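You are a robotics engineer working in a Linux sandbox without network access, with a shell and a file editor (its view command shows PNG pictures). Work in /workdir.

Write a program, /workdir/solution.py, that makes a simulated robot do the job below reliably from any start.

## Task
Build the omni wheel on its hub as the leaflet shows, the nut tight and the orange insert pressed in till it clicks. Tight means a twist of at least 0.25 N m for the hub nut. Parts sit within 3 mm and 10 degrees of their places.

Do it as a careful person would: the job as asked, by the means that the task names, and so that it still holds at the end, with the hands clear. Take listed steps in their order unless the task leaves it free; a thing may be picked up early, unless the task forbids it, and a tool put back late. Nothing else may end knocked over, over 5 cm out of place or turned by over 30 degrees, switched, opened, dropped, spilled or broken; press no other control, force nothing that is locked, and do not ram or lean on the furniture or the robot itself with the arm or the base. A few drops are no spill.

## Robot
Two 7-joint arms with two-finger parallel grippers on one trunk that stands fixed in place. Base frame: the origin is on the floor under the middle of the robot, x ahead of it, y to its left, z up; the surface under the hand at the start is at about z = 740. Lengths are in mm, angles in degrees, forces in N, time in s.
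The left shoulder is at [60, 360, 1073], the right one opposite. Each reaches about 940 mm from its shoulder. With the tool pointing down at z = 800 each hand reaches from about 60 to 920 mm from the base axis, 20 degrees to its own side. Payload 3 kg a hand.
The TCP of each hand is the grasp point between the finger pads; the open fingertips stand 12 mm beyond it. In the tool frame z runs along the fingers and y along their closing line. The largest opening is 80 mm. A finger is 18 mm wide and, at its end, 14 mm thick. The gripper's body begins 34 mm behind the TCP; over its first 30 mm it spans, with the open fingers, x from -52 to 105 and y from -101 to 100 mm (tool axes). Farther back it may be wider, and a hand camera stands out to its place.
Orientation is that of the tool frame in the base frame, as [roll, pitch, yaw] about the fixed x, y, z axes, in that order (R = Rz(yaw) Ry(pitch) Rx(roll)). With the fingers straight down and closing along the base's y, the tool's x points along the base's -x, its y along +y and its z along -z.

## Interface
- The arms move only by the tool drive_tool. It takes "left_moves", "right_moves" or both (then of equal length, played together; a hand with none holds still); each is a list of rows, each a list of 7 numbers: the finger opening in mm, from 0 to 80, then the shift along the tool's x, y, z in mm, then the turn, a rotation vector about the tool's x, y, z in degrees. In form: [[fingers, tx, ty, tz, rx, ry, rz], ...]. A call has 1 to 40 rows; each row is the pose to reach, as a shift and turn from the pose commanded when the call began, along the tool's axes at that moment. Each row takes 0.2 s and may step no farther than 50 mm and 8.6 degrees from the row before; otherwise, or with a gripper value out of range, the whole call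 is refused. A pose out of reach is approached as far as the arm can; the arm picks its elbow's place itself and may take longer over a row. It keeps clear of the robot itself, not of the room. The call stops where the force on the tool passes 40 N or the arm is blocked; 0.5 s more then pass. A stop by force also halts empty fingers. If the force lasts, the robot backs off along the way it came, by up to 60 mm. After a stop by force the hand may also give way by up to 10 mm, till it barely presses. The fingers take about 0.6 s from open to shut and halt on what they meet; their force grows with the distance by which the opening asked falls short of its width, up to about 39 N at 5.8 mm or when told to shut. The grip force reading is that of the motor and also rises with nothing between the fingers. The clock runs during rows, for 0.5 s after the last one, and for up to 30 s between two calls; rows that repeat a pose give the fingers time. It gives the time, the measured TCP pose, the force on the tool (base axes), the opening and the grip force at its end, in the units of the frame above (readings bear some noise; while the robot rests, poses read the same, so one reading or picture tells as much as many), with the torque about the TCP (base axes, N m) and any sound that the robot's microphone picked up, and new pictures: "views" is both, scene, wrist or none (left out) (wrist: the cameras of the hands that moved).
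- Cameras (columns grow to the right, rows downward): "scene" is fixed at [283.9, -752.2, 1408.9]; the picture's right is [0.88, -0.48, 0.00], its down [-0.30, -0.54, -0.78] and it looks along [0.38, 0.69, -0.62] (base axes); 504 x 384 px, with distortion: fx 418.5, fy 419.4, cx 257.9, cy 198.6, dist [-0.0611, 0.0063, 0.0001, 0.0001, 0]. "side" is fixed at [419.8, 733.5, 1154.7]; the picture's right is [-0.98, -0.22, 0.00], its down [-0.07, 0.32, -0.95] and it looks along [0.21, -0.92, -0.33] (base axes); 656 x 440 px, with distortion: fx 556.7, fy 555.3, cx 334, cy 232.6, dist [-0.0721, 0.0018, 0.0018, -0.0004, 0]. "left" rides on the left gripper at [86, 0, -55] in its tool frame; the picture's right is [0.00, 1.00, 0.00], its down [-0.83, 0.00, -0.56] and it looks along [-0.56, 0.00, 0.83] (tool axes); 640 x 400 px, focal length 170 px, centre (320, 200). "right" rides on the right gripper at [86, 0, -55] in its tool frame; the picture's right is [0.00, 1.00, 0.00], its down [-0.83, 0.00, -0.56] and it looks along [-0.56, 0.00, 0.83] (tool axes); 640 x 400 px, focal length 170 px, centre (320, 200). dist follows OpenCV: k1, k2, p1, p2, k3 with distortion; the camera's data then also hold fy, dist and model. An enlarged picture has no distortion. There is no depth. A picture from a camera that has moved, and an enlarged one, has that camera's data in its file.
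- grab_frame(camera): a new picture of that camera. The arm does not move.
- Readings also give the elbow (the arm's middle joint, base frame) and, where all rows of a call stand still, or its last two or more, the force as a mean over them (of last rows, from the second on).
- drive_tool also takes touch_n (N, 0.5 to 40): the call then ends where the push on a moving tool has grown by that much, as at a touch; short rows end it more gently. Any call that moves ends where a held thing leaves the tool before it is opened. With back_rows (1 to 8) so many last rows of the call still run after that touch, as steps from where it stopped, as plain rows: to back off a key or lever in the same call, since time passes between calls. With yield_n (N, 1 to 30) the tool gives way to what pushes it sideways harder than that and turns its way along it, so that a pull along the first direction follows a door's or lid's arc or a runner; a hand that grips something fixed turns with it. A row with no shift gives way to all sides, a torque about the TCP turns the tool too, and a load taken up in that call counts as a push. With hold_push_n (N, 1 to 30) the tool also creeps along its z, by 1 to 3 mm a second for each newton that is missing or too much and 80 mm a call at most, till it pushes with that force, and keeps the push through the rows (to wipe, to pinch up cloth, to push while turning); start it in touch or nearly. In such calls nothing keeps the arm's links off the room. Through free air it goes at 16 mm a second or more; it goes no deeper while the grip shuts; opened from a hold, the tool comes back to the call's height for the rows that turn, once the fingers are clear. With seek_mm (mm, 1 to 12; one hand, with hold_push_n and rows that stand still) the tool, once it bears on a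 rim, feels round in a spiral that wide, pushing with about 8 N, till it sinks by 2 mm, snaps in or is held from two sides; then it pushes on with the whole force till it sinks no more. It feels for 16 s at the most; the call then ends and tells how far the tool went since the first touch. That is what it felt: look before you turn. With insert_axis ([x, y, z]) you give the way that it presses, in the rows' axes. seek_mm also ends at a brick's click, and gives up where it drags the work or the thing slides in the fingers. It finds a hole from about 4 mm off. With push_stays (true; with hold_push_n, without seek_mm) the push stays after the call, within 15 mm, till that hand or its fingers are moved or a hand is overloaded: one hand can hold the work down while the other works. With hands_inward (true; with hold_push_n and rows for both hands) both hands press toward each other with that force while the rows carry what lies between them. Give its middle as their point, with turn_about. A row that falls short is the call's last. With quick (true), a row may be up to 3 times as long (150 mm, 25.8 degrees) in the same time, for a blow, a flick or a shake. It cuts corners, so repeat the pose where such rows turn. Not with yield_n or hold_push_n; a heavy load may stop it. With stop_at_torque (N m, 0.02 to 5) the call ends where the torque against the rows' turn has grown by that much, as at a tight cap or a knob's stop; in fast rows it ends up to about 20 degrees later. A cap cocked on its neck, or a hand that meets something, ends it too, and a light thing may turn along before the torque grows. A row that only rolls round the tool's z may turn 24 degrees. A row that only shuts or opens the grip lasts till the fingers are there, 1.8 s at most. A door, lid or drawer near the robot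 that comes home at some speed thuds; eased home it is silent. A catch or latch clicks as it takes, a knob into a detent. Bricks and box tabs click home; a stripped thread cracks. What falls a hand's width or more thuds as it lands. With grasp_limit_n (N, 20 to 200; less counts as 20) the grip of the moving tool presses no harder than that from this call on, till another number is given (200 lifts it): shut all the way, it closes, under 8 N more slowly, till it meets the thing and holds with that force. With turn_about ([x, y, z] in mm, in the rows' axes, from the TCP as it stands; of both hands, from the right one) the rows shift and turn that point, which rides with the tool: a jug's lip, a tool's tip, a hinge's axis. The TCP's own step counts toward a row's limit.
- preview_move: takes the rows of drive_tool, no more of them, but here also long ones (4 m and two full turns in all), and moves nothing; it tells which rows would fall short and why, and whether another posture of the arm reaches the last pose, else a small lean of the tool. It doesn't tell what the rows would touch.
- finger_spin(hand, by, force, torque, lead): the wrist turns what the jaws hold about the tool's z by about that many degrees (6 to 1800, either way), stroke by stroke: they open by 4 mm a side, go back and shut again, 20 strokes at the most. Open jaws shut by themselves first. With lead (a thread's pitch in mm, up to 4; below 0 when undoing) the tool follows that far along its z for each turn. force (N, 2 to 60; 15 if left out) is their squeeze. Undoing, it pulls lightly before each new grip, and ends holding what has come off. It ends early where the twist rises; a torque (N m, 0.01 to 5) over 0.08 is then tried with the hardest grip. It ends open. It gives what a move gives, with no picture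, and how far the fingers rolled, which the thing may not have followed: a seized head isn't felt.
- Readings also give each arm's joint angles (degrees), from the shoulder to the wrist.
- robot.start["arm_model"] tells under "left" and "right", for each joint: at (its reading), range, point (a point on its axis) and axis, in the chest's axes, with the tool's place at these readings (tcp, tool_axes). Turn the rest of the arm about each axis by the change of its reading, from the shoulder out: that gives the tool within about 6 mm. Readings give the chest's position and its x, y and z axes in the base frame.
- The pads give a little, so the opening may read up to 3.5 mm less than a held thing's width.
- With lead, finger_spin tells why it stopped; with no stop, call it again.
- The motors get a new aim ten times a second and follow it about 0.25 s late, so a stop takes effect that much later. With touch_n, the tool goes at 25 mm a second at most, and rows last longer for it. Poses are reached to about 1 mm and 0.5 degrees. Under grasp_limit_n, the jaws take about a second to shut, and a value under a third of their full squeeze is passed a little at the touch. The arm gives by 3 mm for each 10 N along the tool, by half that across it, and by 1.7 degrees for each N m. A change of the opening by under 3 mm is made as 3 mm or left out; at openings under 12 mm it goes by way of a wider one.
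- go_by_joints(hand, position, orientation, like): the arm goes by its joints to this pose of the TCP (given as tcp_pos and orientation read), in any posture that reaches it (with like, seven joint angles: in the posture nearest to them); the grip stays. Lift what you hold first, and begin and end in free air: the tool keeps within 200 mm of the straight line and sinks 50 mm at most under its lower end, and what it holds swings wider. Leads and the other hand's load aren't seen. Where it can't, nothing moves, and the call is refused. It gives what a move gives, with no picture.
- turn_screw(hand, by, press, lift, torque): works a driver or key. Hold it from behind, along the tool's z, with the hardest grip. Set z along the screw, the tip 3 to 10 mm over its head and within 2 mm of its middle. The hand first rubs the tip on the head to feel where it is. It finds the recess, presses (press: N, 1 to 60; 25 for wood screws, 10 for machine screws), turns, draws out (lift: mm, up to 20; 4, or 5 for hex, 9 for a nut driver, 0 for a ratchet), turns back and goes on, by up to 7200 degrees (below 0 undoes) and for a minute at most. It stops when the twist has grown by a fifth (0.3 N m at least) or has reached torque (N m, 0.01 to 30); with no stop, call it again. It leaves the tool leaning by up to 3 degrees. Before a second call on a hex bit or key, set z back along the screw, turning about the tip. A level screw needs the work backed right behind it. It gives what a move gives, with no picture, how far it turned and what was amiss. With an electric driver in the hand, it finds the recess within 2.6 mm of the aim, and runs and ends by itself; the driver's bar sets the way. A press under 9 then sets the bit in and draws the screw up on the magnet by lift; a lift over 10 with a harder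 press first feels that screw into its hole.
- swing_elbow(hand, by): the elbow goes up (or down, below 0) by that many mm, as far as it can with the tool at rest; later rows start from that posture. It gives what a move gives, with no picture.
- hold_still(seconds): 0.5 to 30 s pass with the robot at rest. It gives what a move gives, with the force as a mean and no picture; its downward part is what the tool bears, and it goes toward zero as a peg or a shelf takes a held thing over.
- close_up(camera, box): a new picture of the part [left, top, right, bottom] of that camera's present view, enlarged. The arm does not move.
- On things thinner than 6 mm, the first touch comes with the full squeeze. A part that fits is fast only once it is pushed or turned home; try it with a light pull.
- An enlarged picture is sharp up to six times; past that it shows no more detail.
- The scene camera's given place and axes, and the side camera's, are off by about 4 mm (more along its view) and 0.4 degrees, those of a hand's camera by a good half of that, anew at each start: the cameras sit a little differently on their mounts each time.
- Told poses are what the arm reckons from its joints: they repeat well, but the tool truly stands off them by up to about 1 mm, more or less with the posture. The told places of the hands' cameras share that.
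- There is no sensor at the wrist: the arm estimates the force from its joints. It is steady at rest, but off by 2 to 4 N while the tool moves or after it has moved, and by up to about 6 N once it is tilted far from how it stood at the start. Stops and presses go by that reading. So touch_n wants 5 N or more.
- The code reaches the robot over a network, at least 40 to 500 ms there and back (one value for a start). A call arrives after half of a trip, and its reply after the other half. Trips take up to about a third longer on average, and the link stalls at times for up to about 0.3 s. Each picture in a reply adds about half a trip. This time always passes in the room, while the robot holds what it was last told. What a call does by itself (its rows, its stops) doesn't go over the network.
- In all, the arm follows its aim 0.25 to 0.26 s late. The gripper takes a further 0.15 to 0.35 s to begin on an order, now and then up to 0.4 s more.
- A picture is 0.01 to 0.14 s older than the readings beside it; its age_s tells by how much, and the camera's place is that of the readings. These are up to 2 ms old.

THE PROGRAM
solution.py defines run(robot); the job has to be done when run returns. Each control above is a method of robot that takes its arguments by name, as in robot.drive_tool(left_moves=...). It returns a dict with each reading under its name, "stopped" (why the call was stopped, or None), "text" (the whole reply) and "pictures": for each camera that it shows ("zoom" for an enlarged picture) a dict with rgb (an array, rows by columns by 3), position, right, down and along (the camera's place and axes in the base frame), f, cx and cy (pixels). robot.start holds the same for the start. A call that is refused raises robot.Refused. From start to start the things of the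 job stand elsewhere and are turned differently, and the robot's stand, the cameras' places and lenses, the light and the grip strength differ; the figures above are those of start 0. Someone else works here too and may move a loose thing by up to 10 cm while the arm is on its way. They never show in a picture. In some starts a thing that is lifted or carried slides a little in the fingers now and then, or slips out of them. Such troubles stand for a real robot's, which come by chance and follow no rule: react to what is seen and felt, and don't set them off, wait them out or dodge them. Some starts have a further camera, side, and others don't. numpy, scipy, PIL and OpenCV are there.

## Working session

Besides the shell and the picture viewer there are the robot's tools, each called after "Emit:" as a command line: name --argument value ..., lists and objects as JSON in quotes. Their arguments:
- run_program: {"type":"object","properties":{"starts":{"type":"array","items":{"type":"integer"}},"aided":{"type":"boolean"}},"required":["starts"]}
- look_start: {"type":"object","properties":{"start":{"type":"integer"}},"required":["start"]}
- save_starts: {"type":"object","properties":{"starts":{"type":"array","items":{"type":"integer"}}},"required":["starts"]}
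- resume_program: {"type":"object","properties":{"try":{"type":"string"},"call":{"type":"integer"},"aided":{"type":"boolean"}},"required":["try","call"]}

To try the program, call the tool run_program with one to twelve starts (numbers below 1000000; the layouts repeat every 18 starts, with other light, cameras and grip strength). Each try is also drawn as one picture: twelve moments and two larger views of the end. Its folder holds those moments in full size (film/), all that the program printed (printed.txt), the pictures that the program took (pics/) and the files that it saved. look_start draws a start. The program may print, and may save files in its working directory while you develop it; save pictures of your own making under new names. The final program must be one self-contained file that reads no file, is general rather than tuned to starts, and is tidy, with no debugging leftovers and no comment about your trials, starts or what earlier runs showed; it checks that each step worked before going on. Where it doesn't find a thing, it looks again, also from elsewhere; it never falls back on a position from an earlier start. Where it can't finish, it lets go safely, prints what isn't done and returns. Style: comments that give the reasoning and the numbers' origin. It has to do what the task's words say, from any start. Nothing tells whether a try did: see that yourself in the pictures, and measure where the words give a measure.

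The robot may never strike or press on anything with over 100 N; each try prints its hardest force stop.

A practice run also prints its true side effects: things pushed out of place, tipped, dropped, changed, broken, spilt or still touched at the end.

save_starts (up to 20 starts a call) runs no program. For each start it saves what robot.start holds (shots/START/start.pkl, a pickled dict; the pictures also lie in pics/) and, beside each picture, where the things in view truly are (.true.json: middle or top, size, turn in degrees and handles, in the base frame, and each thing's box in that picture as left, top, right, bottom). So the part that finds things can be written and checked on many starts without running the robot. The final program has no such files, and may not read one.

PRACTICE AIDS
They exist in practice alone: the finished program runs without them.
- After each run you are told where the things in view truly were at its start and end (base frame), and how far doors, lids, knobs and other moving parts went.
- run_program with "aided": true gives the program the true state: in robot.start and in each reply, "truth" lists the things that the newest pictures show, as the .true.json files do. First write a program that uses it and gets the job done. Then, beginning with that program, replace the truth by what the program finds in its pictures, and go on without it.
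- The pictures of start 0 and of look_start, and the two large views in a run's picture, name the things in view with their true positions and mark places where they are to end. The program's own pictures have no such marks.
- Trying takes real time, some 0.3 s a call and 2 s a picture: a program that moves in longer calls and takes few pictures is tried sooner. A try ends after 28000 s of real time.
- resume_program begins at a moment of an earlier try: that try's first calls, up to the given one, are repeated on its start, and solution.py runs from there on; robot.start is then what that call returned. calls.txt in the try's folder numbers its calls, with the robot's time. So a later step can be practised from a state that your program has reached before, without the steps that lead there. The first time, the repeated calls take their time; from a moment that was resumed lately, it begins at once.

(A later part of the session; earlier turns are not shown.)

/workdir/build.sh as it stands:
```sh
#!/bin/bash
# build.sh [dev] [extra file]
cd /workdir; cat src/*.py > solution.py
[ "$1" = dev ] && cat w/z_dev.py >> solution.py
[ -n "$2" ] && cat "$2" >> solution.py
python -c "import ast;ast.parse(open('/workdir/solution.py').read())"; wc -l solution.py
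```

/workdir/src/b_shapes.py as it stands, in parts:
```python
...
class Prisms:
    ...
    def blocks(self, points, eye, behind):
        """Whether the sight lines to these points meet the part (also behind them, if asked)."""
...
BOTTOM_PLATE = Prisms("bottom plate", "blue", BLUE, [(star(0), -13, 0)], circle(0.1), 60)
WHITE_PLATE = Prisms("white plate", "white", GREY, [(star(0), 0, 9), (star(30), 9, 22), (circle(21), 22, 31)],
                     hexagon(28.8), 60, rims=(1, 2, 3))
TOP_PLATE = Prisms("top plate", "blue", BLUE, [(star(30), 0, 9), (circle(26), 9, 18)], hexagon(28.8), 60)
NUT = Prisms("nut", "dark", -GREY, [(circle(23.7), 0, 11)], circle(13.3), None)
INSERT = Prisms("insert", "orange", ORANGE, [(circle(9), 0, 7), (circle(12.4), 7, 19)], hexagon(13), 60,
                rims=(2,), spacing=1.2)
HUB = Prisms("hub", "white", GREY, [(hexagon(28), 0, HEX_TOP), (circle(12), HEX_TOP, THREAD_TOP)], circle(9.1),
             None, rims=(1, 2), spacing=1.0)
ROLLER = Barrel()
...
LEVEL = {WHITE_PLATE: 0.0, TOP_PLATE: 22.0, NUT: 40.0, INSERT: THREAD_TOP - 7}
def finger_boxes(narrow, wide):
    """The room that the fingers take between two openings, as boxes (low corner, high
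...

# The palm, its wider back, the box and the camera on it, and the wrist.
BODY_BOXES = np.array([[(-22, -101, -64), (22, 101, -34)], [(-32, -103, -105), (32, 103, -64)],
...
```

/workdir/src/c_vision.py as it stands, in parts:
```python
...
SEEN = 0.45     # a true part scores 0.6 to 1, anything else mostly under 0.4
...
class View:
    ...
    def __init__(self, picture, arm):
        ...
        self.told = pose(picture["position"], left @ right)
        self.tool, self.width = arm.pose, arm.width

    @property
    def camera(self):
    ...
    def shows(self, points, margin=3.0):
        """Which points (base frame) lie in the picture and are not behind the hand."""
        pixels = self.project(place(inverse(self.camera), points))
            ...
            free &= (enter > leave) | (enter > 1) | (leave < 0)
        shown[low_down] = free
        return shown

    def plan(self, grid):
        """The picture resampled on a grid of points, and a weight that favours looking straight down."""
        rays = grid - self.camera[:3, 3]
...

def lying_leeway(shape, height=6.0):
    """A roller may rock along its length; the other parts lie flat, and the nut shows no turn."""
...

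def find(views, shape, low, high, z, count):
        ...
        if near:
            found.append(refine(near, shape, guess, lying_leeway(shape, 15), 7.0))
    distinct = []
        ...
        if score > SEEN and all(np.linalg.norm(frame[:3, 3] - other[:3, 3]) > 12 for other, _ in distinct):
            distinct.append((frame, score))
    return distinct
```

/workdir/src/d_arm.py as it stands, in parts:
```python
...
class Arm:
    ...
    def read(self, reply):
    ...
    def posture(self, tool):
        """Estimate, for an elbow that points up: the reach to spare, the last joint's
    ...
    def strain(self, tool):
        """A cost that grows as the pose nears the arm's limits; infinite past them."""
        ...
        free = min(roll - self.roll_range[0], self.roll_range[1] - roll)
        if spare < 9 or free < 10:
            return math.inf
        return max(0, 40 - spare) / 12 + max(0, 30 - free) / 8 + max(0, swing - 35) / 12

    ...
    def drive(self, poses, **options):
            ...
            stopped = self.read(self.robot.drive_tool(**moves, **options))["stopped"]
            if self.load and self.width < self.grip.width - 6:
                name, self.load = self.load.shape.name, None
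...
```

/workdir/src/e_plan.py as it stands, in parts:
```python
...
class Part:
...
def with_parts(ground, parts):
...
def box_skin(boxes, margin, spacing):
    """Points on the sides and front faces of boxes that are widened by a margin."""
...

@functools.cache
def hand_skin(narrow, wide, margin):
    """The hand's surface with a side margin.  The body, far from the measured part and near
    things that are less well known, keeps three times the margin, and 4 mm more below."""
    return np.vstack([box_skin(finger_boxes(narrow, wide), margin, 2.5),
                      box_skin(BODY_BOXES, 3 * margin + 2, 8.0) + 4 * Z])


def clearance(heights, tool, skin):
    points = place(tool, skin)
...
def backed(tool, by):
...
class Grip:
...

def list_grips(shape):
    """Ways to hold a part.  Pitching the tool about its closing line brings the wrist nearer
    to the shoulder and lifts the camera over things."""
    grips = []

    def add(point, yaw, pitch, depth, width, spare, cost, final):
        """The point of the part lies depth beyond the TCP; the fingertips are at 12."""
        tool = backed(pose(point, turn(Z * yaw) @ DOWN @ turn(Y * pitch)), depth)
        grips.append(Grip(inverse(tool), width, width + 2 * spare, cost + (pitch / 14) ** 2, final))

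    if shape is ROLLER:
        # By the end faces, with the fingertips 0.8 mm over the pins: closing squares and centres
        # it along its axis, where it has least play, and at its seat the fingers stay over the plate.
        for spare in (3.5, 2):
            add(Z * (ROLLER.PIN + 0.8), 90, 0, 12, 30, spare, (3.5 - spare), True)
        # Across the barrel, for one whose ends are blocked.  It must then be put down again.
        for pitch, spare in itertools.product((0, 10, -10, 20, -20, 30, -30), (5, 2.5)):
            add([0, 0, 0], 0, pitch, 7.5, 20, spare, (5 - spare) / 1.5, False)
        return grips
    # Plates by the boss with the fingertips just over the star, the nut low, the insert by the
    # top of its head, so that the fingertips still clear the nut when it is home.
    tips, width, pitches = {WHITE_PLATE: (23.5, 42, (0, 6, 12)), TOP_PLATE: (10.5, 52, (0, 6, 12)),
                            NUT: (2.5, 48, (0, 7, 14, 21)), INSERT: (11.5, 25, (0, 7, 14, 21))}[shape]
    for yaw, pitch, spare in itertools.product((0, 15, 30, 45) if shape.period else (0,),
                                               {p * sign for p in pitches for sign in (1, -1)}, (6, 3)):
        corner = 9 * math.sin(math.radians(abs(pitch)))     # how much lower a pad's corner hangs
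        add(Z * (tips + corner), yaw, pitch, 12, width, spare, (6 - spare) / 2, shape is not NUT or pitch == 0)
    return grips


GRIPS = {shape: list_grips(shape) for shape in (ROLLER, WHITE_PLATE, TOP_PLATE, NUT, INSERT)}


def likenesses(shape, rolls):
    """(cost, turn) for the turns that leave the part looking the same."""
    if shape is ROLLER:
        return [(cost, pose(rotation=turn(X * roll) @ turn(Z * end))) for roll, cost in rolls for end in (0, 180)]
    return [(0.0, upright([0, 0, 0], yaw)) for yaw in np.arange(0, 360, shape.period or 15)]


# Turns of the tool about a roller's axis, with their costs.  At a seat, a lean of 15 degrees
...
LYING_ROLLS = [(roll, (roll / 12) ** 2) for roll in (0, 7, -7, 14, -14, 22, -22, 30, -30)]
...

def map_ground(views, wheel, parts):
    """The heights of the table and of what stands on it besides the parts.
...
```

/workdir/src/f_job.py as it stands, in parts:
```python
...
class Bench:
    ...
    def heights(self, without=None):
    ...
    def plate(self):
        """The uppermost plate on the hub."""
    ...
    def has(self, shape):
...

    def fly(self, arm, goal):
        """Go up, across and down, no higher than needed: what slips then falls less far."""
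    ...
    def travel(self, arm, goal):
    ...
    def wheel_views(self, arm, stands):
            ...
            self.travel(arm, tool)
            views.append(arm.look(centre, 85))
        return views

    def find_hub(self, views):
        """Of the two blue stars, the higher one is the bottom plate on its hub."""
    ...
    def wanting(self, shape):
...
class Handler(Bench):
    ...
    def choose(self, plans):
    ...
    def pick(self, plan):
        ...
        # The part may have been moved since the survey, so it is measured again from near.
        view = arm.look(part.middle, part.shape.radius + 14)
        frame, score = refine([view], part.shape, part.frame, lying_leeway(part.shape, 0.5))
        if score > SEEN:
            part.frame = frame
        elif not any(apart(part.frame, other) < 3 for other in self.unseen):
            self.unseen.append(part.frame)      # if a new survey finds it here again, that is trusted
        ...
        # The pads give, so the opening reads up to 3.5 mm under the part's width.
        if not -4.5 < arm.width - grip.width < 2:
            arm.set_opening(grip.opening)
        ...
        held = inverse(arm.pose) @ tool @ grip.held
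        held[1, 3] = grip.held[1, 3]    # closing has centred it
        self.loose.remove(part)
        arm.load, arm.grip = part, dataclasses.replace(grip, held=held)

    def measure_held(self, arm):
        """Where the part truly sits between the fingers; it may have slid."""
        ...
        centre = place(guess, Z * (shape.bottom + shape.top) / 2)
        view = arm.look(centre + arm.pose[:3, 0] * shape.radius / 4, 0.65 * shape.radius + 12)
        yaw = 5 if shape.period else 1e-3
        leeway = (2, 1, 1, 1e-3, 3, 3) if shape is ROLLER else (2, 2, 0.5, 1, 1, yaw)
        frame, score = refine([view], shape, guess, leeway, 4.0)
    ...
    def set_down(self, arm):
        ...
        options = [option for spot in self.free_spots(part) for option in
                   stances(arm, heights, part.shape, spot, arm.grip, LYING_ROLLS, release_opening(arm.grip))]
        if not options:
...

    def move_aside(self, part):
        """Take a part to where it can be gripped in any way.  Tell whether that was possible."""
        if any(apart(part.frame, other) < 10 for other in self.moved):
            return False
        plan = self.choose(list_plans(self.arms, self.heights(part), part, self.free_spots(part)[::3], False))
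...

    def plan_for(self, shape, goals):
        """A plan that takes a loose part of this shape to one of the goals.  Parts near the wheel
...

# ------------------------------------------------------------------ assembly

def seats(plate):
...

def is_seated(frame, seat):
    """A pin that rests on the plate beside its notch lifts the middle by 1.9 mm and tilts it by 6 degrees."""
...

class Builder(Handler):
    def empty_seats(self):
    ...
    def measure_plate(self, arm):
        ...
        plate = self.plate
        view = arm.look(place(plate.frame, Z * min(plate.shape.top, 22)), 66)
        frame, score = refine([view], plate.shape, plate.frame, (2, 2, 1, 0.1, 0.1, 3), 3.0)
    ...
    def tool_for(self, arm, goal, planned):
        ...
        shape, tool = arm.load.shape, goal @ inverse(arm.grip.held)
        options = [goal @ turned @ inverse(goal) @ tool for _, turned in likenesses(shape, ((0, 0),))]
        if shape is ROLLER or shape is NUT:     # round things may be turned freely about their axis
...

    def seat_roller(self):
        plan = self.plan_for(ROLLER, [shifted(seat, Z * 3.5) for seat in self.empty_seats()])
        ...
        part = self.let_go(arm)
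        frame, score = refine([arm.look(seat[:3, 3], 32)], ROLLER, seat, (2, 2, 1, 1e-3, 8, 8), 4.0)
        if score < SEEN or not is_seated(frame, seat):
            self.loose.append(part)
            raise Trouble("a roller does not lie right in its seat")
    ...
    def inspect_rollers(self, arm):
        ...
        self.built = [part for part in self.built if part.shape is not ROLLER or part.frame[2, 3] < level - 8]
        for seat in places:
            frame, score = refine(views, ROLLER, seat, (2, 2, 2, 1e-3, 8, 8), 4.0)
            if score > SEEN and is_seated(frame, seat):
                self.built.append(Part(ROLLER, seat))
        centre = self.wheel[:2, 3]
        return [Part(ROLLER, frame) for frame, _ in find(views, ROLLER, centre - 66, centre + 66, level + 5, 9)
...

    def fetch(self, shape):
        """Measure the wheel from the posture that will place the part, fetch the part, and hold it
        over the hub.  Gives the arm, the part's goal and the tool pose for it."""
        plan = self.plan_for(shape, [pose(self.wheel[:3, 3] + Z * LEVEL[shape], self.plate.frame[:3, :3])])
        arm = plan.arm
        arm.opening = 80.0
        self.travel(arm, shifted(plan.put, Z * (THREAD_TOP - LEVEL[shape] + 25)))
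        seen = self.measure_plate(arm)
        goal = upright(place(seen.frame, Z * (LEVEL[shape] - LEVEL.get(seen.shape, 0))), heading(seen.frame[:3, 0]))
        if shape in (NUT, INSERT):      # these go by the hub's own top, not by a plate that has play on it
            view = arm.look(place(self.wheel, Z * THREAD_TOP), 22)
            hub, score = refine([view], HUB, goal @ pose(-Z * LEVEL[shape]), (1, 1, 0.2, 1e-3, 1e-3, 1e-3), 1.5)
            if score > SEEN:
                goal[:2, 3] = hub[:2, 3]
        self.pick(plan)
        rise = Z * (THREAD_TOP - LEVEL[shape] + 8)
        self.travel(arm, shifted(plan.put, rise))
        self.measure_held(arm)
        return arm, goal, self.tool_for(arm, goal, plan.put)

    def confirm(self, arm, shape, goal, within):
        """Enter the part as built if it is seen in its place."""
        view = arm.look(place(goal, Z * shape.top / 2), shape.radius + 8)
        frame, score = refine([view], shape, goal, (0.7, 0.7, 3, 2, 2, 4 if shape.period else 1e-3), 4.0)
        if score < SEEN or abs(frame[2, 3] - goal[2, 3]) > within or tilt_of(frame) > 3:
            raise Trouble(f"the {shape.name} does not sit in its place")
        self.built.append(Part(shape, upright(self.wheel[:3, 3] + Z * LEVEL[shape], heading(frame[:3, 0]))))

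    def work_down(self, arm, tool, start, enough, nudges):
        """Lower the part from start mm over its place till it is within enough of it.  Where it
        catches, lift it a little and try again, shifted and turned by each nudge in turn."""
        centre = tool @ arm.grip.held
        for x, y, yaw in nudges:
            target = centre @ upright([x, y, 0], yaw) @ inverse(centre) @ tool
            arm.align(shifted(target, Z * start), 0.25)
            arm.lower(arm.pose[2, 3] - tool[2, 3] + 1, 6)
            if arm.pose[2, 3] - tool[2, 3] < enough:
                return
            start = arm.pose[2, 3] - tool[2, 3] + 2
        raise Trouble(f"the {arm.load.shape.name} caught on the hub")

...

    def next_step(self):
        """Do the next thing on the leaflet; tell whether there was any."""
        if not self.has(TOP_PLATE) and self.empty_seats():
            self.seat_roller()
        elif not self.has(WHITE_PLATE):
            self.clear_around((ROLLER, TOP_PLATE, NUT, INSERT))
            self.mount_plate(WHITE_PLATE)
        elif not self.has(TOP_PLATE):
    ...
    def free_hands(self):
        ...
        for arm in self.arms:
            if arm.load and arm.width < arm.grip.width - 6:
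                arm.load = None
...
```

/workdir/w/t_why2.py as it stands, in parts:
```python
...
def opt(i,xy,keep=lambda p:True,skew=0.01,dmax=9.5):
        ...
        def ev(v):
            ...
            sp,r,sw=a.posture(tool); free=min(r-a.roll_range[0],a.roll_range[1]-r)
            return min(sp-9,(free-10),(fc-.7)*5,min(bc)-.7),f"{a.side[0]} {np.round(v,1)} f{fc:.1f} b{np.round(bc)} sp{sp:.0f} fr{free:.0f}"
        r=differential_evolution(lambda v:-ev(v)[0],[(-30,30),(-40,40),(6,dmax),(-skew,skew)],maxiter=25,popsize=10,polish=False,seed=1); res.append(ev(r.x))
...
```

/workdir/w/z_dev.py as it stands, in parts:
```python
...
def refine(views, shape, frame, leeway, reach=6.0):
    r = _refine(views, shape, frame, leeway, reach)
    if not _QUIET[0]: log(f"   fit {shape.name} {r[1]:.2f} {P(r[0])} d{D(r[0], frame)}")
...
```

View /workdir/w/m.png

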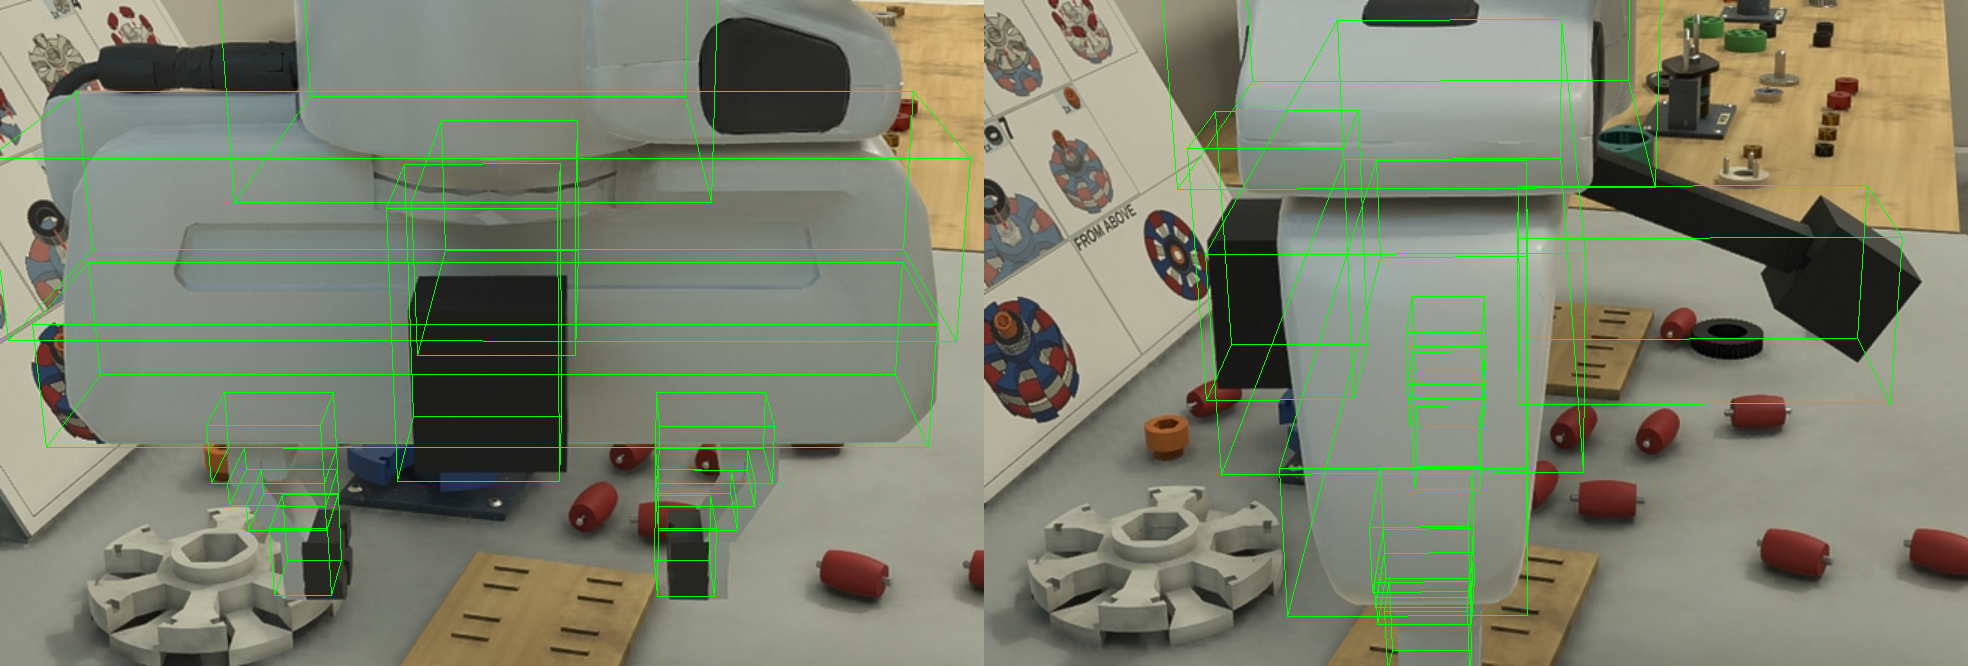

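```bash
cd /workdir && python - <<'EOF'
def sub(p, a, b, new):
    s=open(p).read(); i=s.index(a); j=s.index(b,i) if b else len(s); open(p,'w').write(s[:i]+new+s[j:])
def rep(p, a, new):
    s=open(p).read(); assert s.count(a)==1,(a,s.count(a)); open(p,'w').write(s.replace(a,new))
sub('src/b_shapes.py',"# The palm, its wider back",None,'''# The palm, its wider back, the plug's housing, the camera, its rod, and the wrist.
BODY_BOXES = np.array([[(-22, -101, -64), (22, 101, -34)], [(-32, -103, -105), (32, 103, -64)],
                       [(-52, -17, -100), (-18, 17, -40)], [(70, -18, -80), (108, 18, -40)],
                       [(20, -8, -95), (70, 8, -58)], [(-48, -48, -160), (48, 48, -100)]], float)
''')
rep('src/d_arm.py',"if spare < 9 or free < 10:","if spare < 3 or free < 10:")
rep('src/d_arm.py',"return max(0, 40 - spare) / 12 +","return max(0, 35 - spare) / 16 + max(0, 10 - spare) / 2 +")
rep('src/d_arm.py',"self.width < self.grip.width - 6:","self.width < self.grip.width / 2:")
sub('src/e_plan.py',"@functools.cache\ndef hand_skin","def clearance",'''@functools.cache
def hand_skin(narrow, wide, margin):
    """The hand's surface with a side margin.  The body, far from the measured part and near
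    things that are less well known, keeps three times that to the sides and twice that below."""
    return np.vstack([box_skin(finger_boxes(narrow, wide), margin, 2.5),
                      box_skin(BODY_BOXES, 3 * margin, 6.0) + 2 * margin * Z])


''')
sub('src/e_plan.py',"def list_grips","def map_ground",'''def list_grips(shape):
    """Ways to hold a part, cheapest first.  Pitching the tool about its closing line brings the
    wrist nearer to the shoulder and lifts the camera over things."""
    grips = []

    def add(point, yaw, pitch, depth, width, spare, cost, final):
        """The point of the part lies depth beyond the TCP; the fingertips are at 12."""
        tool = backed(pose(point, turn(Z * yaw) @ DOWN @ turn(Y * pitch)), depth)
        grips.append(Grip(inverse(tool), width, width + 2 * spare, cost + (pitch / 14) ** 2, final))

    if shape is ROLLER:
        # By the end faces, with the fingertips 0.8 mm over the pins: closing squares it and centres it
        # along its axis, where it has least play, and at its seat the fingers stay over the plate.
        for spare in (3.5, 2):
            add(Z * (ROLLER.PIN + 0.8), 90, 0, 12, 30, spare, 3.5 - spare, True)
        # Across the barrel, even askew, for one that is hard to get at.  It must then be put down again.
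        for skew, pitch, depth, spare in itertools.product((0, 16, -16), range(-32, 33, 4), (7, 9.5), (5, 3)):
            add([0, 0, 0], skew, pitch, depth, 20, spare + abs(skew) // 8,
                abs(skew) / 4 + (depth - 7) / 2 + (5 - spare) / 2, False)
    else:
        # Plates by the boss with the fingertips just over the star, the nut low, the insert by the
        # top of its head, so that the fingertips still clear the nut when it is home.
        tips, width, pitches = {WHITE_PLATE: (23.5, 42, (0, 6, 12)), TOP_PLATE: (10.5, 52, (0, 6, 12)),
                                NUT: (2.5, 48, (0, 7, 14, 21)), INSERT: (11.5, 25, (0, 7, 14, 21))}[shape]
        for yaw, pitch, spare in itertools.product((0, 15, 30, 45) if shape.period else (0,),
                                                   sorted({*pitches, *(-p for p in pitches)}), (6, 3)):
            corner = 9 * math.sin(math.radians(abs(pitch)))     # how much lower a pad's corner hangs
            # The nut is spun and the insert pressed along the tool, so the tool must then be upright.
            add(Z * (tips + corner), yaw, pitch, 12, width, spare, (6 - spare) / 2,
                shape not in (NUT, INSERT) or pitch == 0)
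    return sorted(grips, key=lambda grip: grip.cost)


GRIPS = {shape: list_grips(shape) for shape in (ROLLER, WHITE_PLATE, TOP_PLATE, NUT, INSERT)}


@functools.cache
def likenesses(shape, in_wheel):
    """(cost, turn), cheapest first, for the turns that leave the part looking the same.

    At a seat, a lean of 15 degrees would bring a fingertip's corner onto the plate before the
    pins are half in their notches, and a camera on the hub's side has the hub in its way.
    """
    if shape is not ROLLER:
        return [(0.0, upright([0, 0, 0], yaw)) for yaw in np.arange(0, 360, shape.period or 15)]
    rolls, gentle, inside = (range(-12, 13, 4), 6, 4.0) if in_wheel else (range(-32, 33, 4), 12, 0.0)
    return sorted((((roll / gentle) ** 2 + inside * end, pose(rotation=turn(X * roll) @ turn(Z * 180 * end)))
                   for roll in rolls for end in (0, 1)), key=lambda option: option[0])


BACK_OFF = 16.0     # along the fingers: the tips then are clear of a roller or a boss
CHOICE = 2.0        # options that cost this much more than the best one are not looked at


def stances(arm, heights, shape, frame, grip, opening, in_wheel=False, limit=math.inf):
    """(cost, tool pose), cheapest first, of ways that the hand can hold the part there and back away."""
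    to_tool = inverse(grip.held)
    tight, roomy = (hand_skin(grip.width - 2, opening, margin) for margin in (0.8, 3.5))
    options = []
    for cost, likeness_turn in likenesses(shape, in_wheel):
        if cost > limit:
            break
        tool = frame @ likeness_turn @ to_tool
        if tool[2, 2] > -0.75:      # over 41 degrees from straight down
            continue
        cost += arm.strain(tool)
        room = clearance(heights, tool, tight) if cost < limit else 0.0
        if room > 0.3 and clearance(heights, backed(tool, BACK_OFF), tight) > 0.3:
            cost += np.clip(1 - clearance(heights, tool, roomy), 0, 6) / 2 + max(0.0, 2 - room)
            options.append((cost, tool))
            limit = min(limit, cost + CHOICE)
    return sorted(options, key=lambda option: option[0])


@dataclasses.dataclass(eq=False)
class Plan:
    cost: float
    arm: Arm
    part: Part
    grip: Grip
    pick: np.ndarray    # tool poses
    put: np.ndarray
    goal: np.ndarray    # the part's pose


def release_opening(grip):
    return grip.width + 5.0


def list_plans(arms, heights, part, goals, into_wheel):
    """The cheapest ways to take a part to one of the goals."""
    shape, plans, limit = part.shape, [], math.inf
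    for grip, arm in itertools.product(GRIPS[shape], arms):
        if grip.cost > limit:
            break
        if into_wheel and not grip.final or np.linalg.norm(part.middle - arm.shoulder) > 1000:
            continue
        for cost, pick in stances(arm, heights, shape, part.frame, grip, grip.opening, False, limit - grip.cost)[:2]:
            cost += grip.cost
            for goal in goals:
                for more, put in stances(arm, heights, shape, goal, grip, release_opening(grip),
                                         into_wheel, limit - cost)[:2]:
                    roll = abs(arm.posture(pick)[1] - arm.posture(put)[1])
                    plans.append(Plan(cost + more + roll / 250, arm, part, grip, pick, put, goal))
                    limit = min(limit, plans[-1].cost + CHOICE)
    return plans


def grip_cost(arms, heights, part, final):
    """What the best way to take hold of the part costs; infinite if there is none."""
    best = math.inf
    for grip, arm in itertools.product(GRIPS[part.shape], arms):
        if grip.cost < best and (grip.final or not final):
            for cost, _ in stances(arm, heights, part.shape, part.frame, grip, grip.opening, False, best - grip.cost):
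                best = min(best, grip.cost + cost)
    return best


''')
# ---- vision: the hub hides things
rep('src/c_vision.py',"        self.tool, self.width = arm.pose, arm.width\n","        self.tool, self.width = arm.pose, arm.width\n        self.hub = None     # its pose, where it may hide the part that is measured\n")
rep('src/c_vision.py',"        shown[low_down] = free\n","""        shown[low_down] = free
        if self.hub is not None:
            to_hub = inverse(self.hub)
            shown[shown] = ~HUB.blocks(place(to_hub, points[shown]), place(to_hub, self.camera[:3, 3]), False)
""")
rep('src/c_vision.py','and are not behind the hand."""','and are not behind the hand or the hub."""')
p='src/f_job.py'
rep(p,"stances(arm, heights, part.shape, spot, arm.grip, LYING_ROLLS, release_opening(arm.grip))]","stances(arm, heights, part.shape, spot, arm.grip, release_opening(arm.grip))]")
rep(p,"likenesses(shape, ((0, 0),))]","likenesses(shape, True)]")
rep(p,"if not -4.5 < arm.width - grip.width < 2:","if not grip.width - 4.5 < arm.width < grip.opening - 3:")
rep(p,"arm.width < arm.grip.width - 6","arm.width < arm.grip.width / 2")
rep(p,"dataclasses.replace(grip, held=held)","dataclasses.replace(grip, held=held, width=max(grip.width, round(arm.width + 1)))")
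sub(p,"    def plan_for(self, shape, goals):","# ------------------------------------------------------------------ assembly",'''    def make_room(self, part):
        """Move the part aside, or else a neighbour that may be in the way.  Tell whether one was moved."""
        if self.move_aside(part):
            return True
        if grip_cost(self.arms, with_parts(self.ground, self.built), part, False) == math.inf:
            return False
        neighbours = sorted((other for other in self.loose if other is not part
                             and apart(other.frame, part.frame) < other.shape.radius + 80),
                            key=lambda other: apart(other.frame, part.frame) - other.shape.radius)
        return any(self.move_aside(other) for other in neighbours)

    def plan_for(self, shape, goals):
        """A plan that takes a loose part of this shape to one of the goals.  Parts near the wheel
        go first, to make room.  With no direct way, the part or its neighbours are moved first."""
        while True:
            parts = sorted((part for part in self.loose if part.shape is shape),
                           key=lambda part: apart(part.frame, self.wheel))
            if not parts:
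                raise Trouble(f"no loose {shape.name} is in sight")
            plans = []
            for rank, part in enumerate(parts):
                for plan in list_plans(self.arms, self.heights(part), part, goals, True):
                    plan.cost += 0.7 * rank
                    plans.append(plan)
                if plans and min(plan.cost for plan in plans) < 1.5 + 0.7 * rank:
                    break
            plan = self.choose(plans)
            if (not plan or plan.cost > 8) and any(self.make_room(part) for part in ([plan.part] if plan else parts)):
                continue
            if not plan:
                raise Trouble(f"no grip takes a {shape.name} to the wheel")
            return plan

    def clear_around(self):
        """Move parts away while it is still easy, if the growing wheel would make them hard to grip."""
        lower = [Part(ROLLER, seat) for seat in seats(Part(BOTTOM_PLATE, self.wheel))]
        rest = [Part(shape, self.wheel @ pose(Z * level)) for shape, level in LEVEL.items()]
        both = lower + rest[:1] + [Part(ROLLER, seat) for seat in seats(rest[0])]
        before = {ROLLER: lower if self.wanting(ROLLER) > 6 else both, WHITE_PLATE: lower,
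                  TOP_PLATE: both, NUT: both + rest[1:2], INSERT: both + rest[1:3]}
        now = with_parts(self.ground, self.built)
        for part in sorted(self.loose, key=lambda part: -part.frame[0, 3]):
            if 70 < apart(part.frame, self.wheel) < 190:
                later = grip_cost(self.arms, with_parts(now, before[part.shape]), part, True)
                while later > 5 and later > grip_cost(self.arms, now, part, False) + 1:
                    if not self.make_room(part) or self.was_moved(part):
                        break


''')
rep(p,"        if any(apart(part.frame, other) < 10 for other in self.moved):\n","        if self.was_moved(part):\n")
rep(p,"    def move_aside(self, part):",'''    def was_moved(self, part):
        return any(apart(part.frame, other) < 10 for other in self.moved)

    def move_aside(self, part):''')
rep(p,"""        if not self.has(TOP_PLATE) and self.empty_seats():
""","""        self.clear_around()
        if not self.has(TOP_PLATE) and self.empty_seats():
""")
rep(p,"            self.clear_around((ROLLER, TOP_PLATE, NUT, INSERT))\n","")
EOF
cd w && (python t_plan.py 0 1 2 3 4 5 6 7 8 > o1.txt & python t_plan.py 9 10 11 12 13 14 15 16 17 > o2.txt; wait; cat o1.txt o2.txt)
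```

```text
0: [aside insert [813. -63.] r2.1 nf] l0.5 r0.5 r0.6 l1.2 l1.3 r2.4 Wl0.1 r0.7 r0.7 l0.8 l0.8 r0.8 r4.6 Tr0.0 Nr0.0 Ir0.1 t 19
1: l0.5 l0.5 r0.5 r0.6 l0.7 l1.6 Wl0.0 r0.8 l2.0 l0.1 r0.9 r0.7 [aside roller [849. 297.] l4.4 nf] l0.2 Tr0.0 Nl0.0 Il0.0 t 23
2: [aside insert [816. -85.] r1.1 nf] [aside roller [798.  -6.] l3.9 nf] l0.9 l0.5 r0.4 r0.5 r0.8 l1.2 Wl0.1 r0.0 r0.0 l0.7 l1.6 r0.7 r4.3 Tr0.1 Nl0.0 Il0.1 t 17
3: [aside roller [798.   1.] l2.4 nf] [aside insert [590. -24.] r0.0 ] r0.5 l1.2 l1.3 r1.2 l1.3 r1.4 Wl0.1 l1.7 r0.8 l0.8 r0.9 l1.0 r2.2 Tr0.1 Nl0.0 Ir0.1 t 29
4: l1.5 l1.2 l1.2 r1.2 l1.3 l2.5 [aside roller [817.  93.] l2.7 ] Wl0.2 l0.1 l0.1 l0.7 l0.9 r1.5 l3.2 Tr0.2 Nl0.0 Il0.1 t 19
5: [aside insert [799. -26.] r1.2 nf] [aside roller [796.  50.] l1.8 nf] r0.5 l0.5 r0.6 r0.5 r0.7 l0.6 Wl0.2 r0.0 l0.1 l0.2 r0.1 l0.0 r0.1 Tr0.1 Nl0.0 Il0.1 t 14
6: [aside nut [596.  66.] l0.2 ] l0.5 l1.2 l1.1 r1.1 l1.2 r1.4 Wl0.2 r0.7 r0.7 l0.8 l0.8 r0.8 r4.8 Tr0.1 Nl0.1 Ir0.0 t 24
7: [aside roller [ 827. -196.] r0.4 nf] [aside roller [818. -67.] r3.2 nf] r0.5 l0.5 l0.6 r0.7 r0.7 r1.5 Wl0.2 r0.0 l0.0 r0.0 r0.2 r0.2 l0.3 Tr0.0 Nr0.1 Ir4.1 t 20
8: l0.6 l1.2 r1.9 r1.9 l2.1 r3.1 [aside roller [827. -50.] r2.8 ] Wl0.2 l0.7 r0.7 r0.9 r0.9 r1.0 [aside insert [ 503. -234.] l0.0 ] l0.1 Tr0.0 Nr0.1 Ir0.1 t 45
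9: [aside insert [827. -27.] r3.3 nf] r0.5 r0.5 l0.5 r0.5 l0.5 r0.6 Wl0.0 r0.1 l0.0 l0.0 r0.1 r0.2 l0.0 Tr0.0 Nl0.0 Il0.0 t 15
10: [aside roller [838.  42.] l13.4 nf] [aside roller [ 713. -105.] r0.0 nf] l1.2 l1.4 l1.2 r1.2 l3.1 r6.3 Wl0.5 r0.9 l0.8 l0.8 r1.0 l1.7 TROUBLE no grip takes a roller to the wheel [('top plate', array([ 823., -154.])), ('roller', array([854., -19.])), ('nut', array([519.,  15.]))] [array([51.7 ,  0.17])]
t 149
11: [aside roller [793. -37.] r1.7 nf] [aside insert [712. -93.] r0.1 ] r1.2 r1.2 r1.1 l1.4 l1.1 l1.6 [aside roller [813.  29.] l4.8 nf] Wl0.2 l0.7 l0.7 l0.7 l0.7 r0.8 r1.8 Tr0.0 Nl0.0 Il0.0 t 42
12: [aside nut [823.  18.] l3.7 nf] r0.5 l0.5 l0.6 r0.5 l0.8 r1.4 Wl0.1 l0.0 l0.0 r0.1 l0.1 l0.2 r0.0 Tr0.1 Nr0.0 Ir0.1 t 12
13: l0.5 l1.4 l1.2 l1.2 r1.3 l1.9 [aside roller [819.  66.] l3.1 ] Wl0.0 r0.0 l0.7 l1.5 l1.6 r6.6 r0.0 Tr0.1 Nl1.5 Ir0.0 t 13
14: [aside nut [797.  54.] l1.3 nf] l0.4 r0.5 l0.6 r0.7 l1.2 l2.7 Wl0.1 l0.7 r0.7 l0.9 l0.8 r1.4 [aside roller [834. 232.] l0.4 nf] l1.4 Tr0.2 Nl0.0 Il3.8 t 19
15: [aside roller [793.  99.] l0.3 nf] [aside nut [608. 148.] r0.1 ] l0.5 l2.3 l1.9 r2.0 r2.0 l3.3 [aside roller [754. 212.] l3.1 ] [aside roller [720. 220.] l0.0 nf] Wl0.1 l0.1 l0.1 r0.1 l0.0 r1.0 [aside roller [ 675. -229.] r0.0 nf] l0.2 Tr0.2 Nl0.0 Il0.1 t 25
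16: [aside roller [811.  61.] l1.8 nf] r0.5 l0.5 l0.5 r0.8 l0.6 l1.9 Wl0.0 r0.0 l0.1 l0.2 l0.2 r0.3 l4.2 Tr0.2 Nl0.1 Il0.0 t 13
17: [aside insert [814.  54.] l2.7 nf] r1.2 l1.2 l1.2 r1.1 r1.4 l1.9 [aside roller [785. 128.] l1.7 nf] Wl0.2 r0.0 r0.0 l0.1 l0.0 r0.2 r1.4 Tr0.1 Nl0.1 Il0.0 t 22
```

```bash
cd /workdir/w && sed -i 's/fs=box_skin(finger_boxes(18,26),1.0,2.5); bs=.*/fs=box_skin(finger_boxes(18,26+skew\/2.5),0.8,2.5); bs=[box_skin(b[None],2.4,6.0)+1.6*Z for b in BODY_BOXES]/; s/min(sp-9,(free-10),(fc-.7)\*5,min(bc)-.7)/min(sp-3,(free-10),(fc-.3)*5,min(bc)-.3)/; /^nr=/,$d' t_why2.py && sed -i 's/^def why.*/def why(i,xy,keep=None):/' t_why.py && cat >> t_why2.py <<'EOF'
for sk,dm in ((0.01,9.5),(16,9.5),(32,9.5),(32,7.5),(45,7.5)):
    opt(10,[838,42],skew=sk,dmax=dm);opt(10,[854,-19],lambda p:p.shape is not ROLLER,skew=sk,dmax=dm)
opt(10,[854,-19],lambda p:False,skew=16)
EOF
python t_why2.py
```

```text
10 [838, 42] 0.01
   1.0 l [14.5 -0.5  9.5 -0. ] f0.5 b[24. 30. 52. 17. 37. 68.] sp4 fr49
   1.0 l [14.7  0.1  9.5 -0. ] f0.5 b[24. 30. 19. 29. 71. 68.] sp4 fr98
10 [854, -19] 0.01
   -1.5 r [-7.9 23.6  9.5 -0. ] f0.0 b[15. 29. -1. 62. 75. 48.] sp2 fr82
   -6.5 l [ 0.1 27.7  9.5  0. ] f3.2 b[29. 24. -6. 69. 77. 31.] sp-3 fr42
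10 [838, 42] 16
   -0.4 l [13.8  2.2  9.5  9. ] f0.2 b[-0. 30. 19. 30. 50. 70.] sp3 fr110
   -0.5 l [13.9 -3.1  9.5 11.6] f0.2 b[-0. 22. 52. 18. 38. 69.] sp3 fr35
10 [854, -19] 16
   0.9 r [-6.5 21.4  9.5 15.7] f0.5 b[25. 31.  1. 56. 76. 53.] sp4 fr60
   -6.2 l [-0.1 27.4  9.5 -9.1] f3.2 b[36. 25. -6. 70. 77. 22.] sp-3 fr28
10 [838, 42] 32
   6.0 l [  5.6  14.8   9.4 -31. ] f1.7 b[17. 32.  6. 61. 77. 59.] sp9 fr81
   -2.2 l [13.8 -4.6  9.5 19.9] f-0.1 b[-0. 23. 52. 39. 48. 66.] sp1 fr25
10 [854, -19] 32
   9.4 r [-1.7 27.2  9.3 31.3] f2.2 b[12. 25. 14. 69. 76. 10.] sp13 fr44
   -6.2 l [-0.1 27.5  9.5 -8.9] f3.2 b[36. 25. -6. 70. 77. 21.] sp-3 fr29
10 [838, 42] 32
   3.1 l [  3.4  16.6   7.5 -31.8] f0.9 b[18. 31.  3. 59. 76. 56.] sp6 fr81
   -6.3 r [  0.6  25.8   7.5 -20.7] f1.3 b[19. 24. -6. 81. 75. 10.] sp-3 fr25
10 [854, -19] 32
   6.0 r [ 0.  27.2  7.5 30.5] f1.5 b[19. 23. 14. 65. 75.  8.] sp9 fr46
   -7.8 l [ 0.2 27.2  7.5 -7.4] f1.4 b[34. 23. -7. 66. 75. 30.] sp-5 fr31
10 [838, 42] 45
   3.8 l [  3.1  14.6   7.5 -44.6] f1.4 b[15. 35.  4. 52. 76. 59.] sp7 fr65
   -3.2 l [ 3.4 27.   7.4 44.9] f-0.3 b[-2. 22.  1. 75. 74. 54.] sp-0 fr22
10 [854, -19] 45
   6.3 r [ 0.  26.8  7.5 37.1] f1.6 b[10. 24. 15. 64. 75. 20.] sp9 fr35
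   -7.6 r [ -7.6 -15.7   7.4  44.9] f-1.2 b[10. 35. 56. 11. 42. 59.] sp-4 fr130
10 [854, -19] 16
   0.9 r [-6.5 21.4  9.5 15.7] f0.5 b[27. 31.  1. 56. 76. 53.] sp4 fr60
   -6.2 l [-0.1 27.4  9.5 -9.1] f3.2 b[36. 25. -6. 70. 77. 22.] sp-3 fr28
```

```bash
cd /workdir && cat > w/ed.py <<'EOF'
def sub(p, a, b, new):
    p='/workdir/src/'+p; s=open(p).read(); assert s.count(a)==1,(a,s.count(a)); i=s.index(a); j=s.index(b,i+1) if b else len(s); open(p,'w').write(s[:i]+new+s[j:])
def rep(p, a, new):
    p='/workdir/src/'+p; s=open(p).read(); assert s.count(a)==1,(a,s.count(a)); open(p,'w').write(s.replace(a,new))
EOF
PYTHONPATH=w python - <<'EOF'
from ed import *
rep('e_plan.py','''        for skew, pitch, depth, spare in itertools.product((0, 16, -16), range(-32, 33, 4), (7, 9.5), (5, 3)):
            add([0, 0, 0], skew, pitch, depth, 20, spare + abs(skew) // 8,
                abs(skew) / 4 +''','''        for skew, pitch, depth, spare in itertools.product(range(-32, 33, 16), range(-32, 33, 4), (7, 9.5), (5, 3)):
            add([0, 0, 0], skew, pitch, depth, 20, spare + abs(skew) // 6,
                abs(skew) / 5 +''')
rep('e_plan.py','''            # The nut is spun and the insert pressed along the tool, so the tool must then be upright.
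            add(Z * (tips + corner), yaw, pitch, 12, width, spare, (6 - spare) / 2,
                shape not in (NUT, INSERT) or pitch == 0)''','''            add(Z * (tips + corner), yaw, pitch, 12, width, spare, (6 - spare) / 2,
                shape not in (NUT, INSERT) or abs(pitch) < 10)      # these two are pressed down''')
sub('c_vision.py','def lying_leeway','def find','''def lying_leeway(shape, height, tilt):
    """How far a loose part may be from a guess.  A roller shows no turn about its x, the nut none about its z."""
    return 6, 6, height, 1e-3 if shape is ROLLER else tilt, tilt, 10 if shape.period else 1e-3


def levelled(frame):
    """A small tilt is an error of sight: a part on the table lies flat."""
    return upright(frame[:3, 3], heading(frame[:3, 0])) if tilt_of(frame) < 4 else frame


''')
rep('c_vision.py',"lying_leeway(shape, 15), 7.0))","lying_leeway(shape, 15, 1.5), 7.0))")
rep('c_vision.py',"distinct.append((frame, score))","distinct.append((levelled(frame), score))")
p='f_job.py'
rep(p,'''    def fly(self, arm, goal):''','''    def look(self, arm, point, radius):
        view = arm.look(point, radius)
        view.hub = self.wheel
        return view

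    def fly(self, arm, goal):''')
rep(p,"views.append(arm.look(centre, 85))","views.append(self.look(arm, centre, 85))")
rep(p,'''        view = arm.look(part.middle, part.shape.radius + 14)
        frame, score = refine([view], part.shape, part.frame, lying_leeway(part.shape, 0.5))
        if score > SEEN:
            part.frame = frame
''','''        view = self.look(arm, part.middle, part.shape.radius + 14)
        frame, score = refine([view], part.shape, part.frame, lying_leeway(part.shape, 0.7, 4))
        if score > SEEN:
            part.frame = levelled(frame)
''')
rep(p,"""        held[1, 3] = grip.held[1, 3]    # closing has centred it
""","""        held[1, 3] = grip.held[1, 3]    # closing has centred it, and has squared a roller
        if part.shape is ROLLER:
            held[:3, :3] = grip.held[:3, :3]
""")
rep(p,"view = arm.look(centre + arm.pose","view = self.look(arm, centre + arm.pose")
rep(p,"(2, 1, 1, 1e-3, 3, 3) if shape is ROLLER","(1.5, 2, 2, 1e-3, 0.15, 0.15) if shape is ROLLER")
rep(p,"view = arm.look(place(plate.frame, Z * min(plate.shape.top, 22)), 66)","view = self.look(arm, place(plate.frame, Z * min(plate.shape.top, 22)), 66)")
rep(p,"refine([arm.look(seat[:3, 3], 32)]","refine([self.look(arm, seat[:3, 3], 32)]")
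sub(p,"    def fetch(self, shape):","    def next_step(self):",'''    def fetch(self, shape):
        """Measure the wheel from the posture that will place the part, fetch the part, and hold it
        over the hub.  Gives the arm, the part's goal and the tool pose for it."""
        plan = self.plan_for(shape, [pose(self.wheel[:3, 3] + Z * LEVEL[shape], self.plate.frame[:3, :3])])
        arm = plan.arm
        goal = self.measure_goal(arm, shape, plan.put)
        self.pick(plan)
        self.travel(arm, shifted(plan.put, Z * (THREAD_TOP - LEVEL[shape] + 10)))
        self.measure_held(arm)
        tool = self.tool_for(arm, goal, plan.put)
        if clearance(self.heights(), tool, hand_skin(arm.grip.width, release_opening(arm.grip), 0.0)) < -1:
            raise Trouble(f"the {shape.name} has slid too far in the fingers")
        return arm, goal, tool

    def measure_goal(self, arm, shape, tool):
        """A plate's, the nut's or the insert's place, as seen from over the tool pose that will put it there."""
        arm.opening = 80.0
        self.travel(arm, shifted(tool, Z * (THREAD_TOP - LEVEL[shape] + 25)))
        seen = self.measure_plate(arm)
        goal = upright(place(seen.frame, Z * (LEVEL[shape] - LEVEL.get(seen.shape, 0))), heading(seen.frame[:3, 0]))
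        if shape in (NUT, INSERT):      # these go by the hub's own top, not by a plate that has play on it
            view = arm.look(place(self.wheel, Z * THREAD_TOP), 22)
            hub, score = refine([view], HUB, goal @ pose(-Z * LEVEL[shape]), (1, 1, 0.2, 1e-3, 1e-3, 1e-3), 1.5)
            if score > SEEN:
                goal[:2, 3] = hub[:2, 3]
        else:
            view = self.look(arm, seen.middle, 70)
            if not all(self.is_filled([view], seat) for seat in seats(seen)):
                raise Trouble(f"a roller is missing under the {shape.name}")
        return goal

    def confirm(self, arm, shape, goal, within):
        """Enter the part as built if it is seen in its place."""
        view = self.look(arm, place(goal, Z * shape.top / 2), shape.radius + 8)
        frame, score = refine([view], shape, goal, (0.7, 0.7, 3, 2, 2, 4 if shape.period else 1e-3), 4.0)
        if score < SEEN or abs(frame[2, 3] - goal[2, 3]) > within or tilt_of(frame) > 3:
            raise Trouble(f"the {shape.name} does not sit in its place")
        self.built.append(Part(shape, upright(self.wheel[:3, 3] + Z * LEVEL[shape], heading(frame[:3, 0]))))

    def work_down(self, arm, tool, start, enough, nudges):
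        """Lower the part from start mm over its place till it is within enough of it.  Where it
        catches, lift it a little and try again, shifted and turned by each nudge in turn."""
        centre = tool @ arm.grip.held
        for x, y, yaw in nudges:
            target = centre @ upright([x, y, 0], yaw) @ inverse(centre) @ tool
            arm.align(shifted(target, Z * start), 0.25)
            arm.lower(arm.pose[2, 3] - tool[2, 3] + 1, 6)
            if arm.pose[2, 3] - tool[2, 3] < enough:
                return
            start = arm.pose[2, 3] - tool[2, 3] + 2
        raise Trouble(f"the {arm.load.shape.name} caught on the hub")

    def mount_plate(self, shape):
        arm, goal, tool = self.fetch(shape)
        # It has 0.4 mm of play on the hexagon, and its gaps must pass all six rollers' ends.
        nudges = [(0, 0, 0), (0, 0, 0)] + [(0, 0, yaw) for yaw in (0.6, -0.6, 1.2, -1.2)] + [
            (*(0.6 * around(angle)[:2]), 0) for angle in SIXTHS]
        self.work_down(arm, tool, THREAD_TOP - LEVEL[shape] + 2, 2.0, nudges)
        self.let_go(arm)
        arm.line(shifted(arm.pose, Z * 25))
        self.confirm(arm, shape, goal, 2.0)

    def mount_nut(self):
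        arm, goal, tool = self.fetch(NUT)
        # The nut slips some 5 mm over the thread's top before the thread takes it.
        self.work_down(arm, tool, THREAD_TOP - LEVEL[NUT] + 2, 6.0,
                       [(0, 0, 0)] + [(*around(angle)[:2], 0) for angle in SIXTHS])
        arm.load = None
        arm.set_opening(58)
        self.tighten(arm, goal, (arm.pose @ arm.grip.held)[2, 3] - goal[2, 3])

    def tighten(self, arm, goal, height):
        """Spin the nut, which stands that high over its place, with the tool on the hub's axis."""
        yaw = yaw_and_lean(arm.pose)[0]
        arm.align(pointing_down(goal[:3, 3] + Z * (height + 4 + 12), yaw), 0.3)
        tight = 0
        for _ in range(6):      # a second call that stops at once shows that the first stop was no snag
            reply = arm.read(self.robot.finger_spin(hand=arm.side, by=720, force=20, torque=NUT_TORQUE, lead=1.5))
            tight = tight + 1 if "torque asked for" in (reply["stopped"] or "") else 0
            if tight > 1 and abs(reply["fingers rolled"]) < 60:
                break
        else:
            raise Trouble("the nut does not get tight")
        arm.opening = min(arm.width, 80.0)
        arm.line(shifted(arm.pose, Z * 45))
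        self.confirm(arm, NUT, goal, 1.5)

    def mount_insert(self):
        arm, goal, tool = self.fetch(INSERT)
        arm.align(shifted(tool, Z * 9), 0.2)
        for force in (22, 28):
            arm.lower(arm.pose[2, 3] - tool[2, 3] + 12, force)
            if arm.heard:
                break
        else:
            raise Trouble("the insert did not click")
        self.let_go(arm)
        self.confirm(arm, INSERT, goal, 2.0)

''')
rep(p,'''    def seat_roller(self):''','''    def is_filled(self, views, seat):
        """A pin that rests on the plate beside its notch lifts the middle by 1.9 mm and tilts it by 6 degrees."""
        frame, score = refine(views, ROLLER, seat, (2, 2, 1, 1e-3, 8, 8), 4.0)
        return (score > SEEN and np.linalg.norm(frame[:3, 3] - seat[:3, 3]) < 2.0
                and abs(frame[:3, 0] @ seat[:3, 0]) > math.cos(math.radians(4)))

    def seat_roller(self):''')
sub(p,"def is_seated(frame, seat):","class Builder","")
sub(p,"        frame, score = refine([self.look(arm, seat[:3, 3], 32)]","            self.loose.append(part)","        if not self.is_filled([self.look(arm, seat[:3, 3], 32)], seat):\n")
sub(p,"        for seat in places:\n","        centre = self.wheel[:2, 3]","        self.built += [Part(ROLLER, seat) for seat in places if self.is_filled(views, seat)]\n")
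EOF
sed -i 's/    r = _refine(views, shape, frame, leeway, reach)/&\n    if not _QUIET[0]: _keep(views, shape, frame, leeway, reach, r)/' w/z_dev.py
cat >> w/z_dev.py <<'EOF'
import pickle as _pickle
_KEPT = open("fits.pkl", "wb")
_seen_views = {}
def _keep(views, shape, frame, leeway, reach, r):
    vs = []
    for v in views:
        key = id(v)
        new = key not in _seen_views or _seen_views[key] is not v
        _seen_views.clear() if len(_seen_views) > 8 else None
        _seen_views[key] = v
        vs.append(dict(key=key, jpg=cv2.imencode(".png", v.rgb)[1] if new else None, focal=v.focal, centre=v.centre, told=v.told, tool=v.tool, width=v.width, hub=v.hub, mount=v.arm.mount, white=v.arm.white, side=v.arm.side))
    _pickle.dump(dict(call=_T[1], shape=shape.name, guess=frame, leeway=leeway, reach=reach, result=r, views=vs), _KEPT); _KEPT.flush()
EOF
./build.sh dev; cd w; python t_plan.py 10
```

```text
1577 solution.py
10: [aside roller [854. -19.] r15.0 nf] [aside roller [838.  42.] l12.6 nf] [aside roller [ 713. -105.] r0.1 nf] r0.5 l0.5 l0.7 l0.5 l2.3 r5.4 Wl0.5 r0.0 r0.2 l0.1 l0.3 r1.2 l2.3 Tr0.5 Nl0.0 Il0.2 t 58
```

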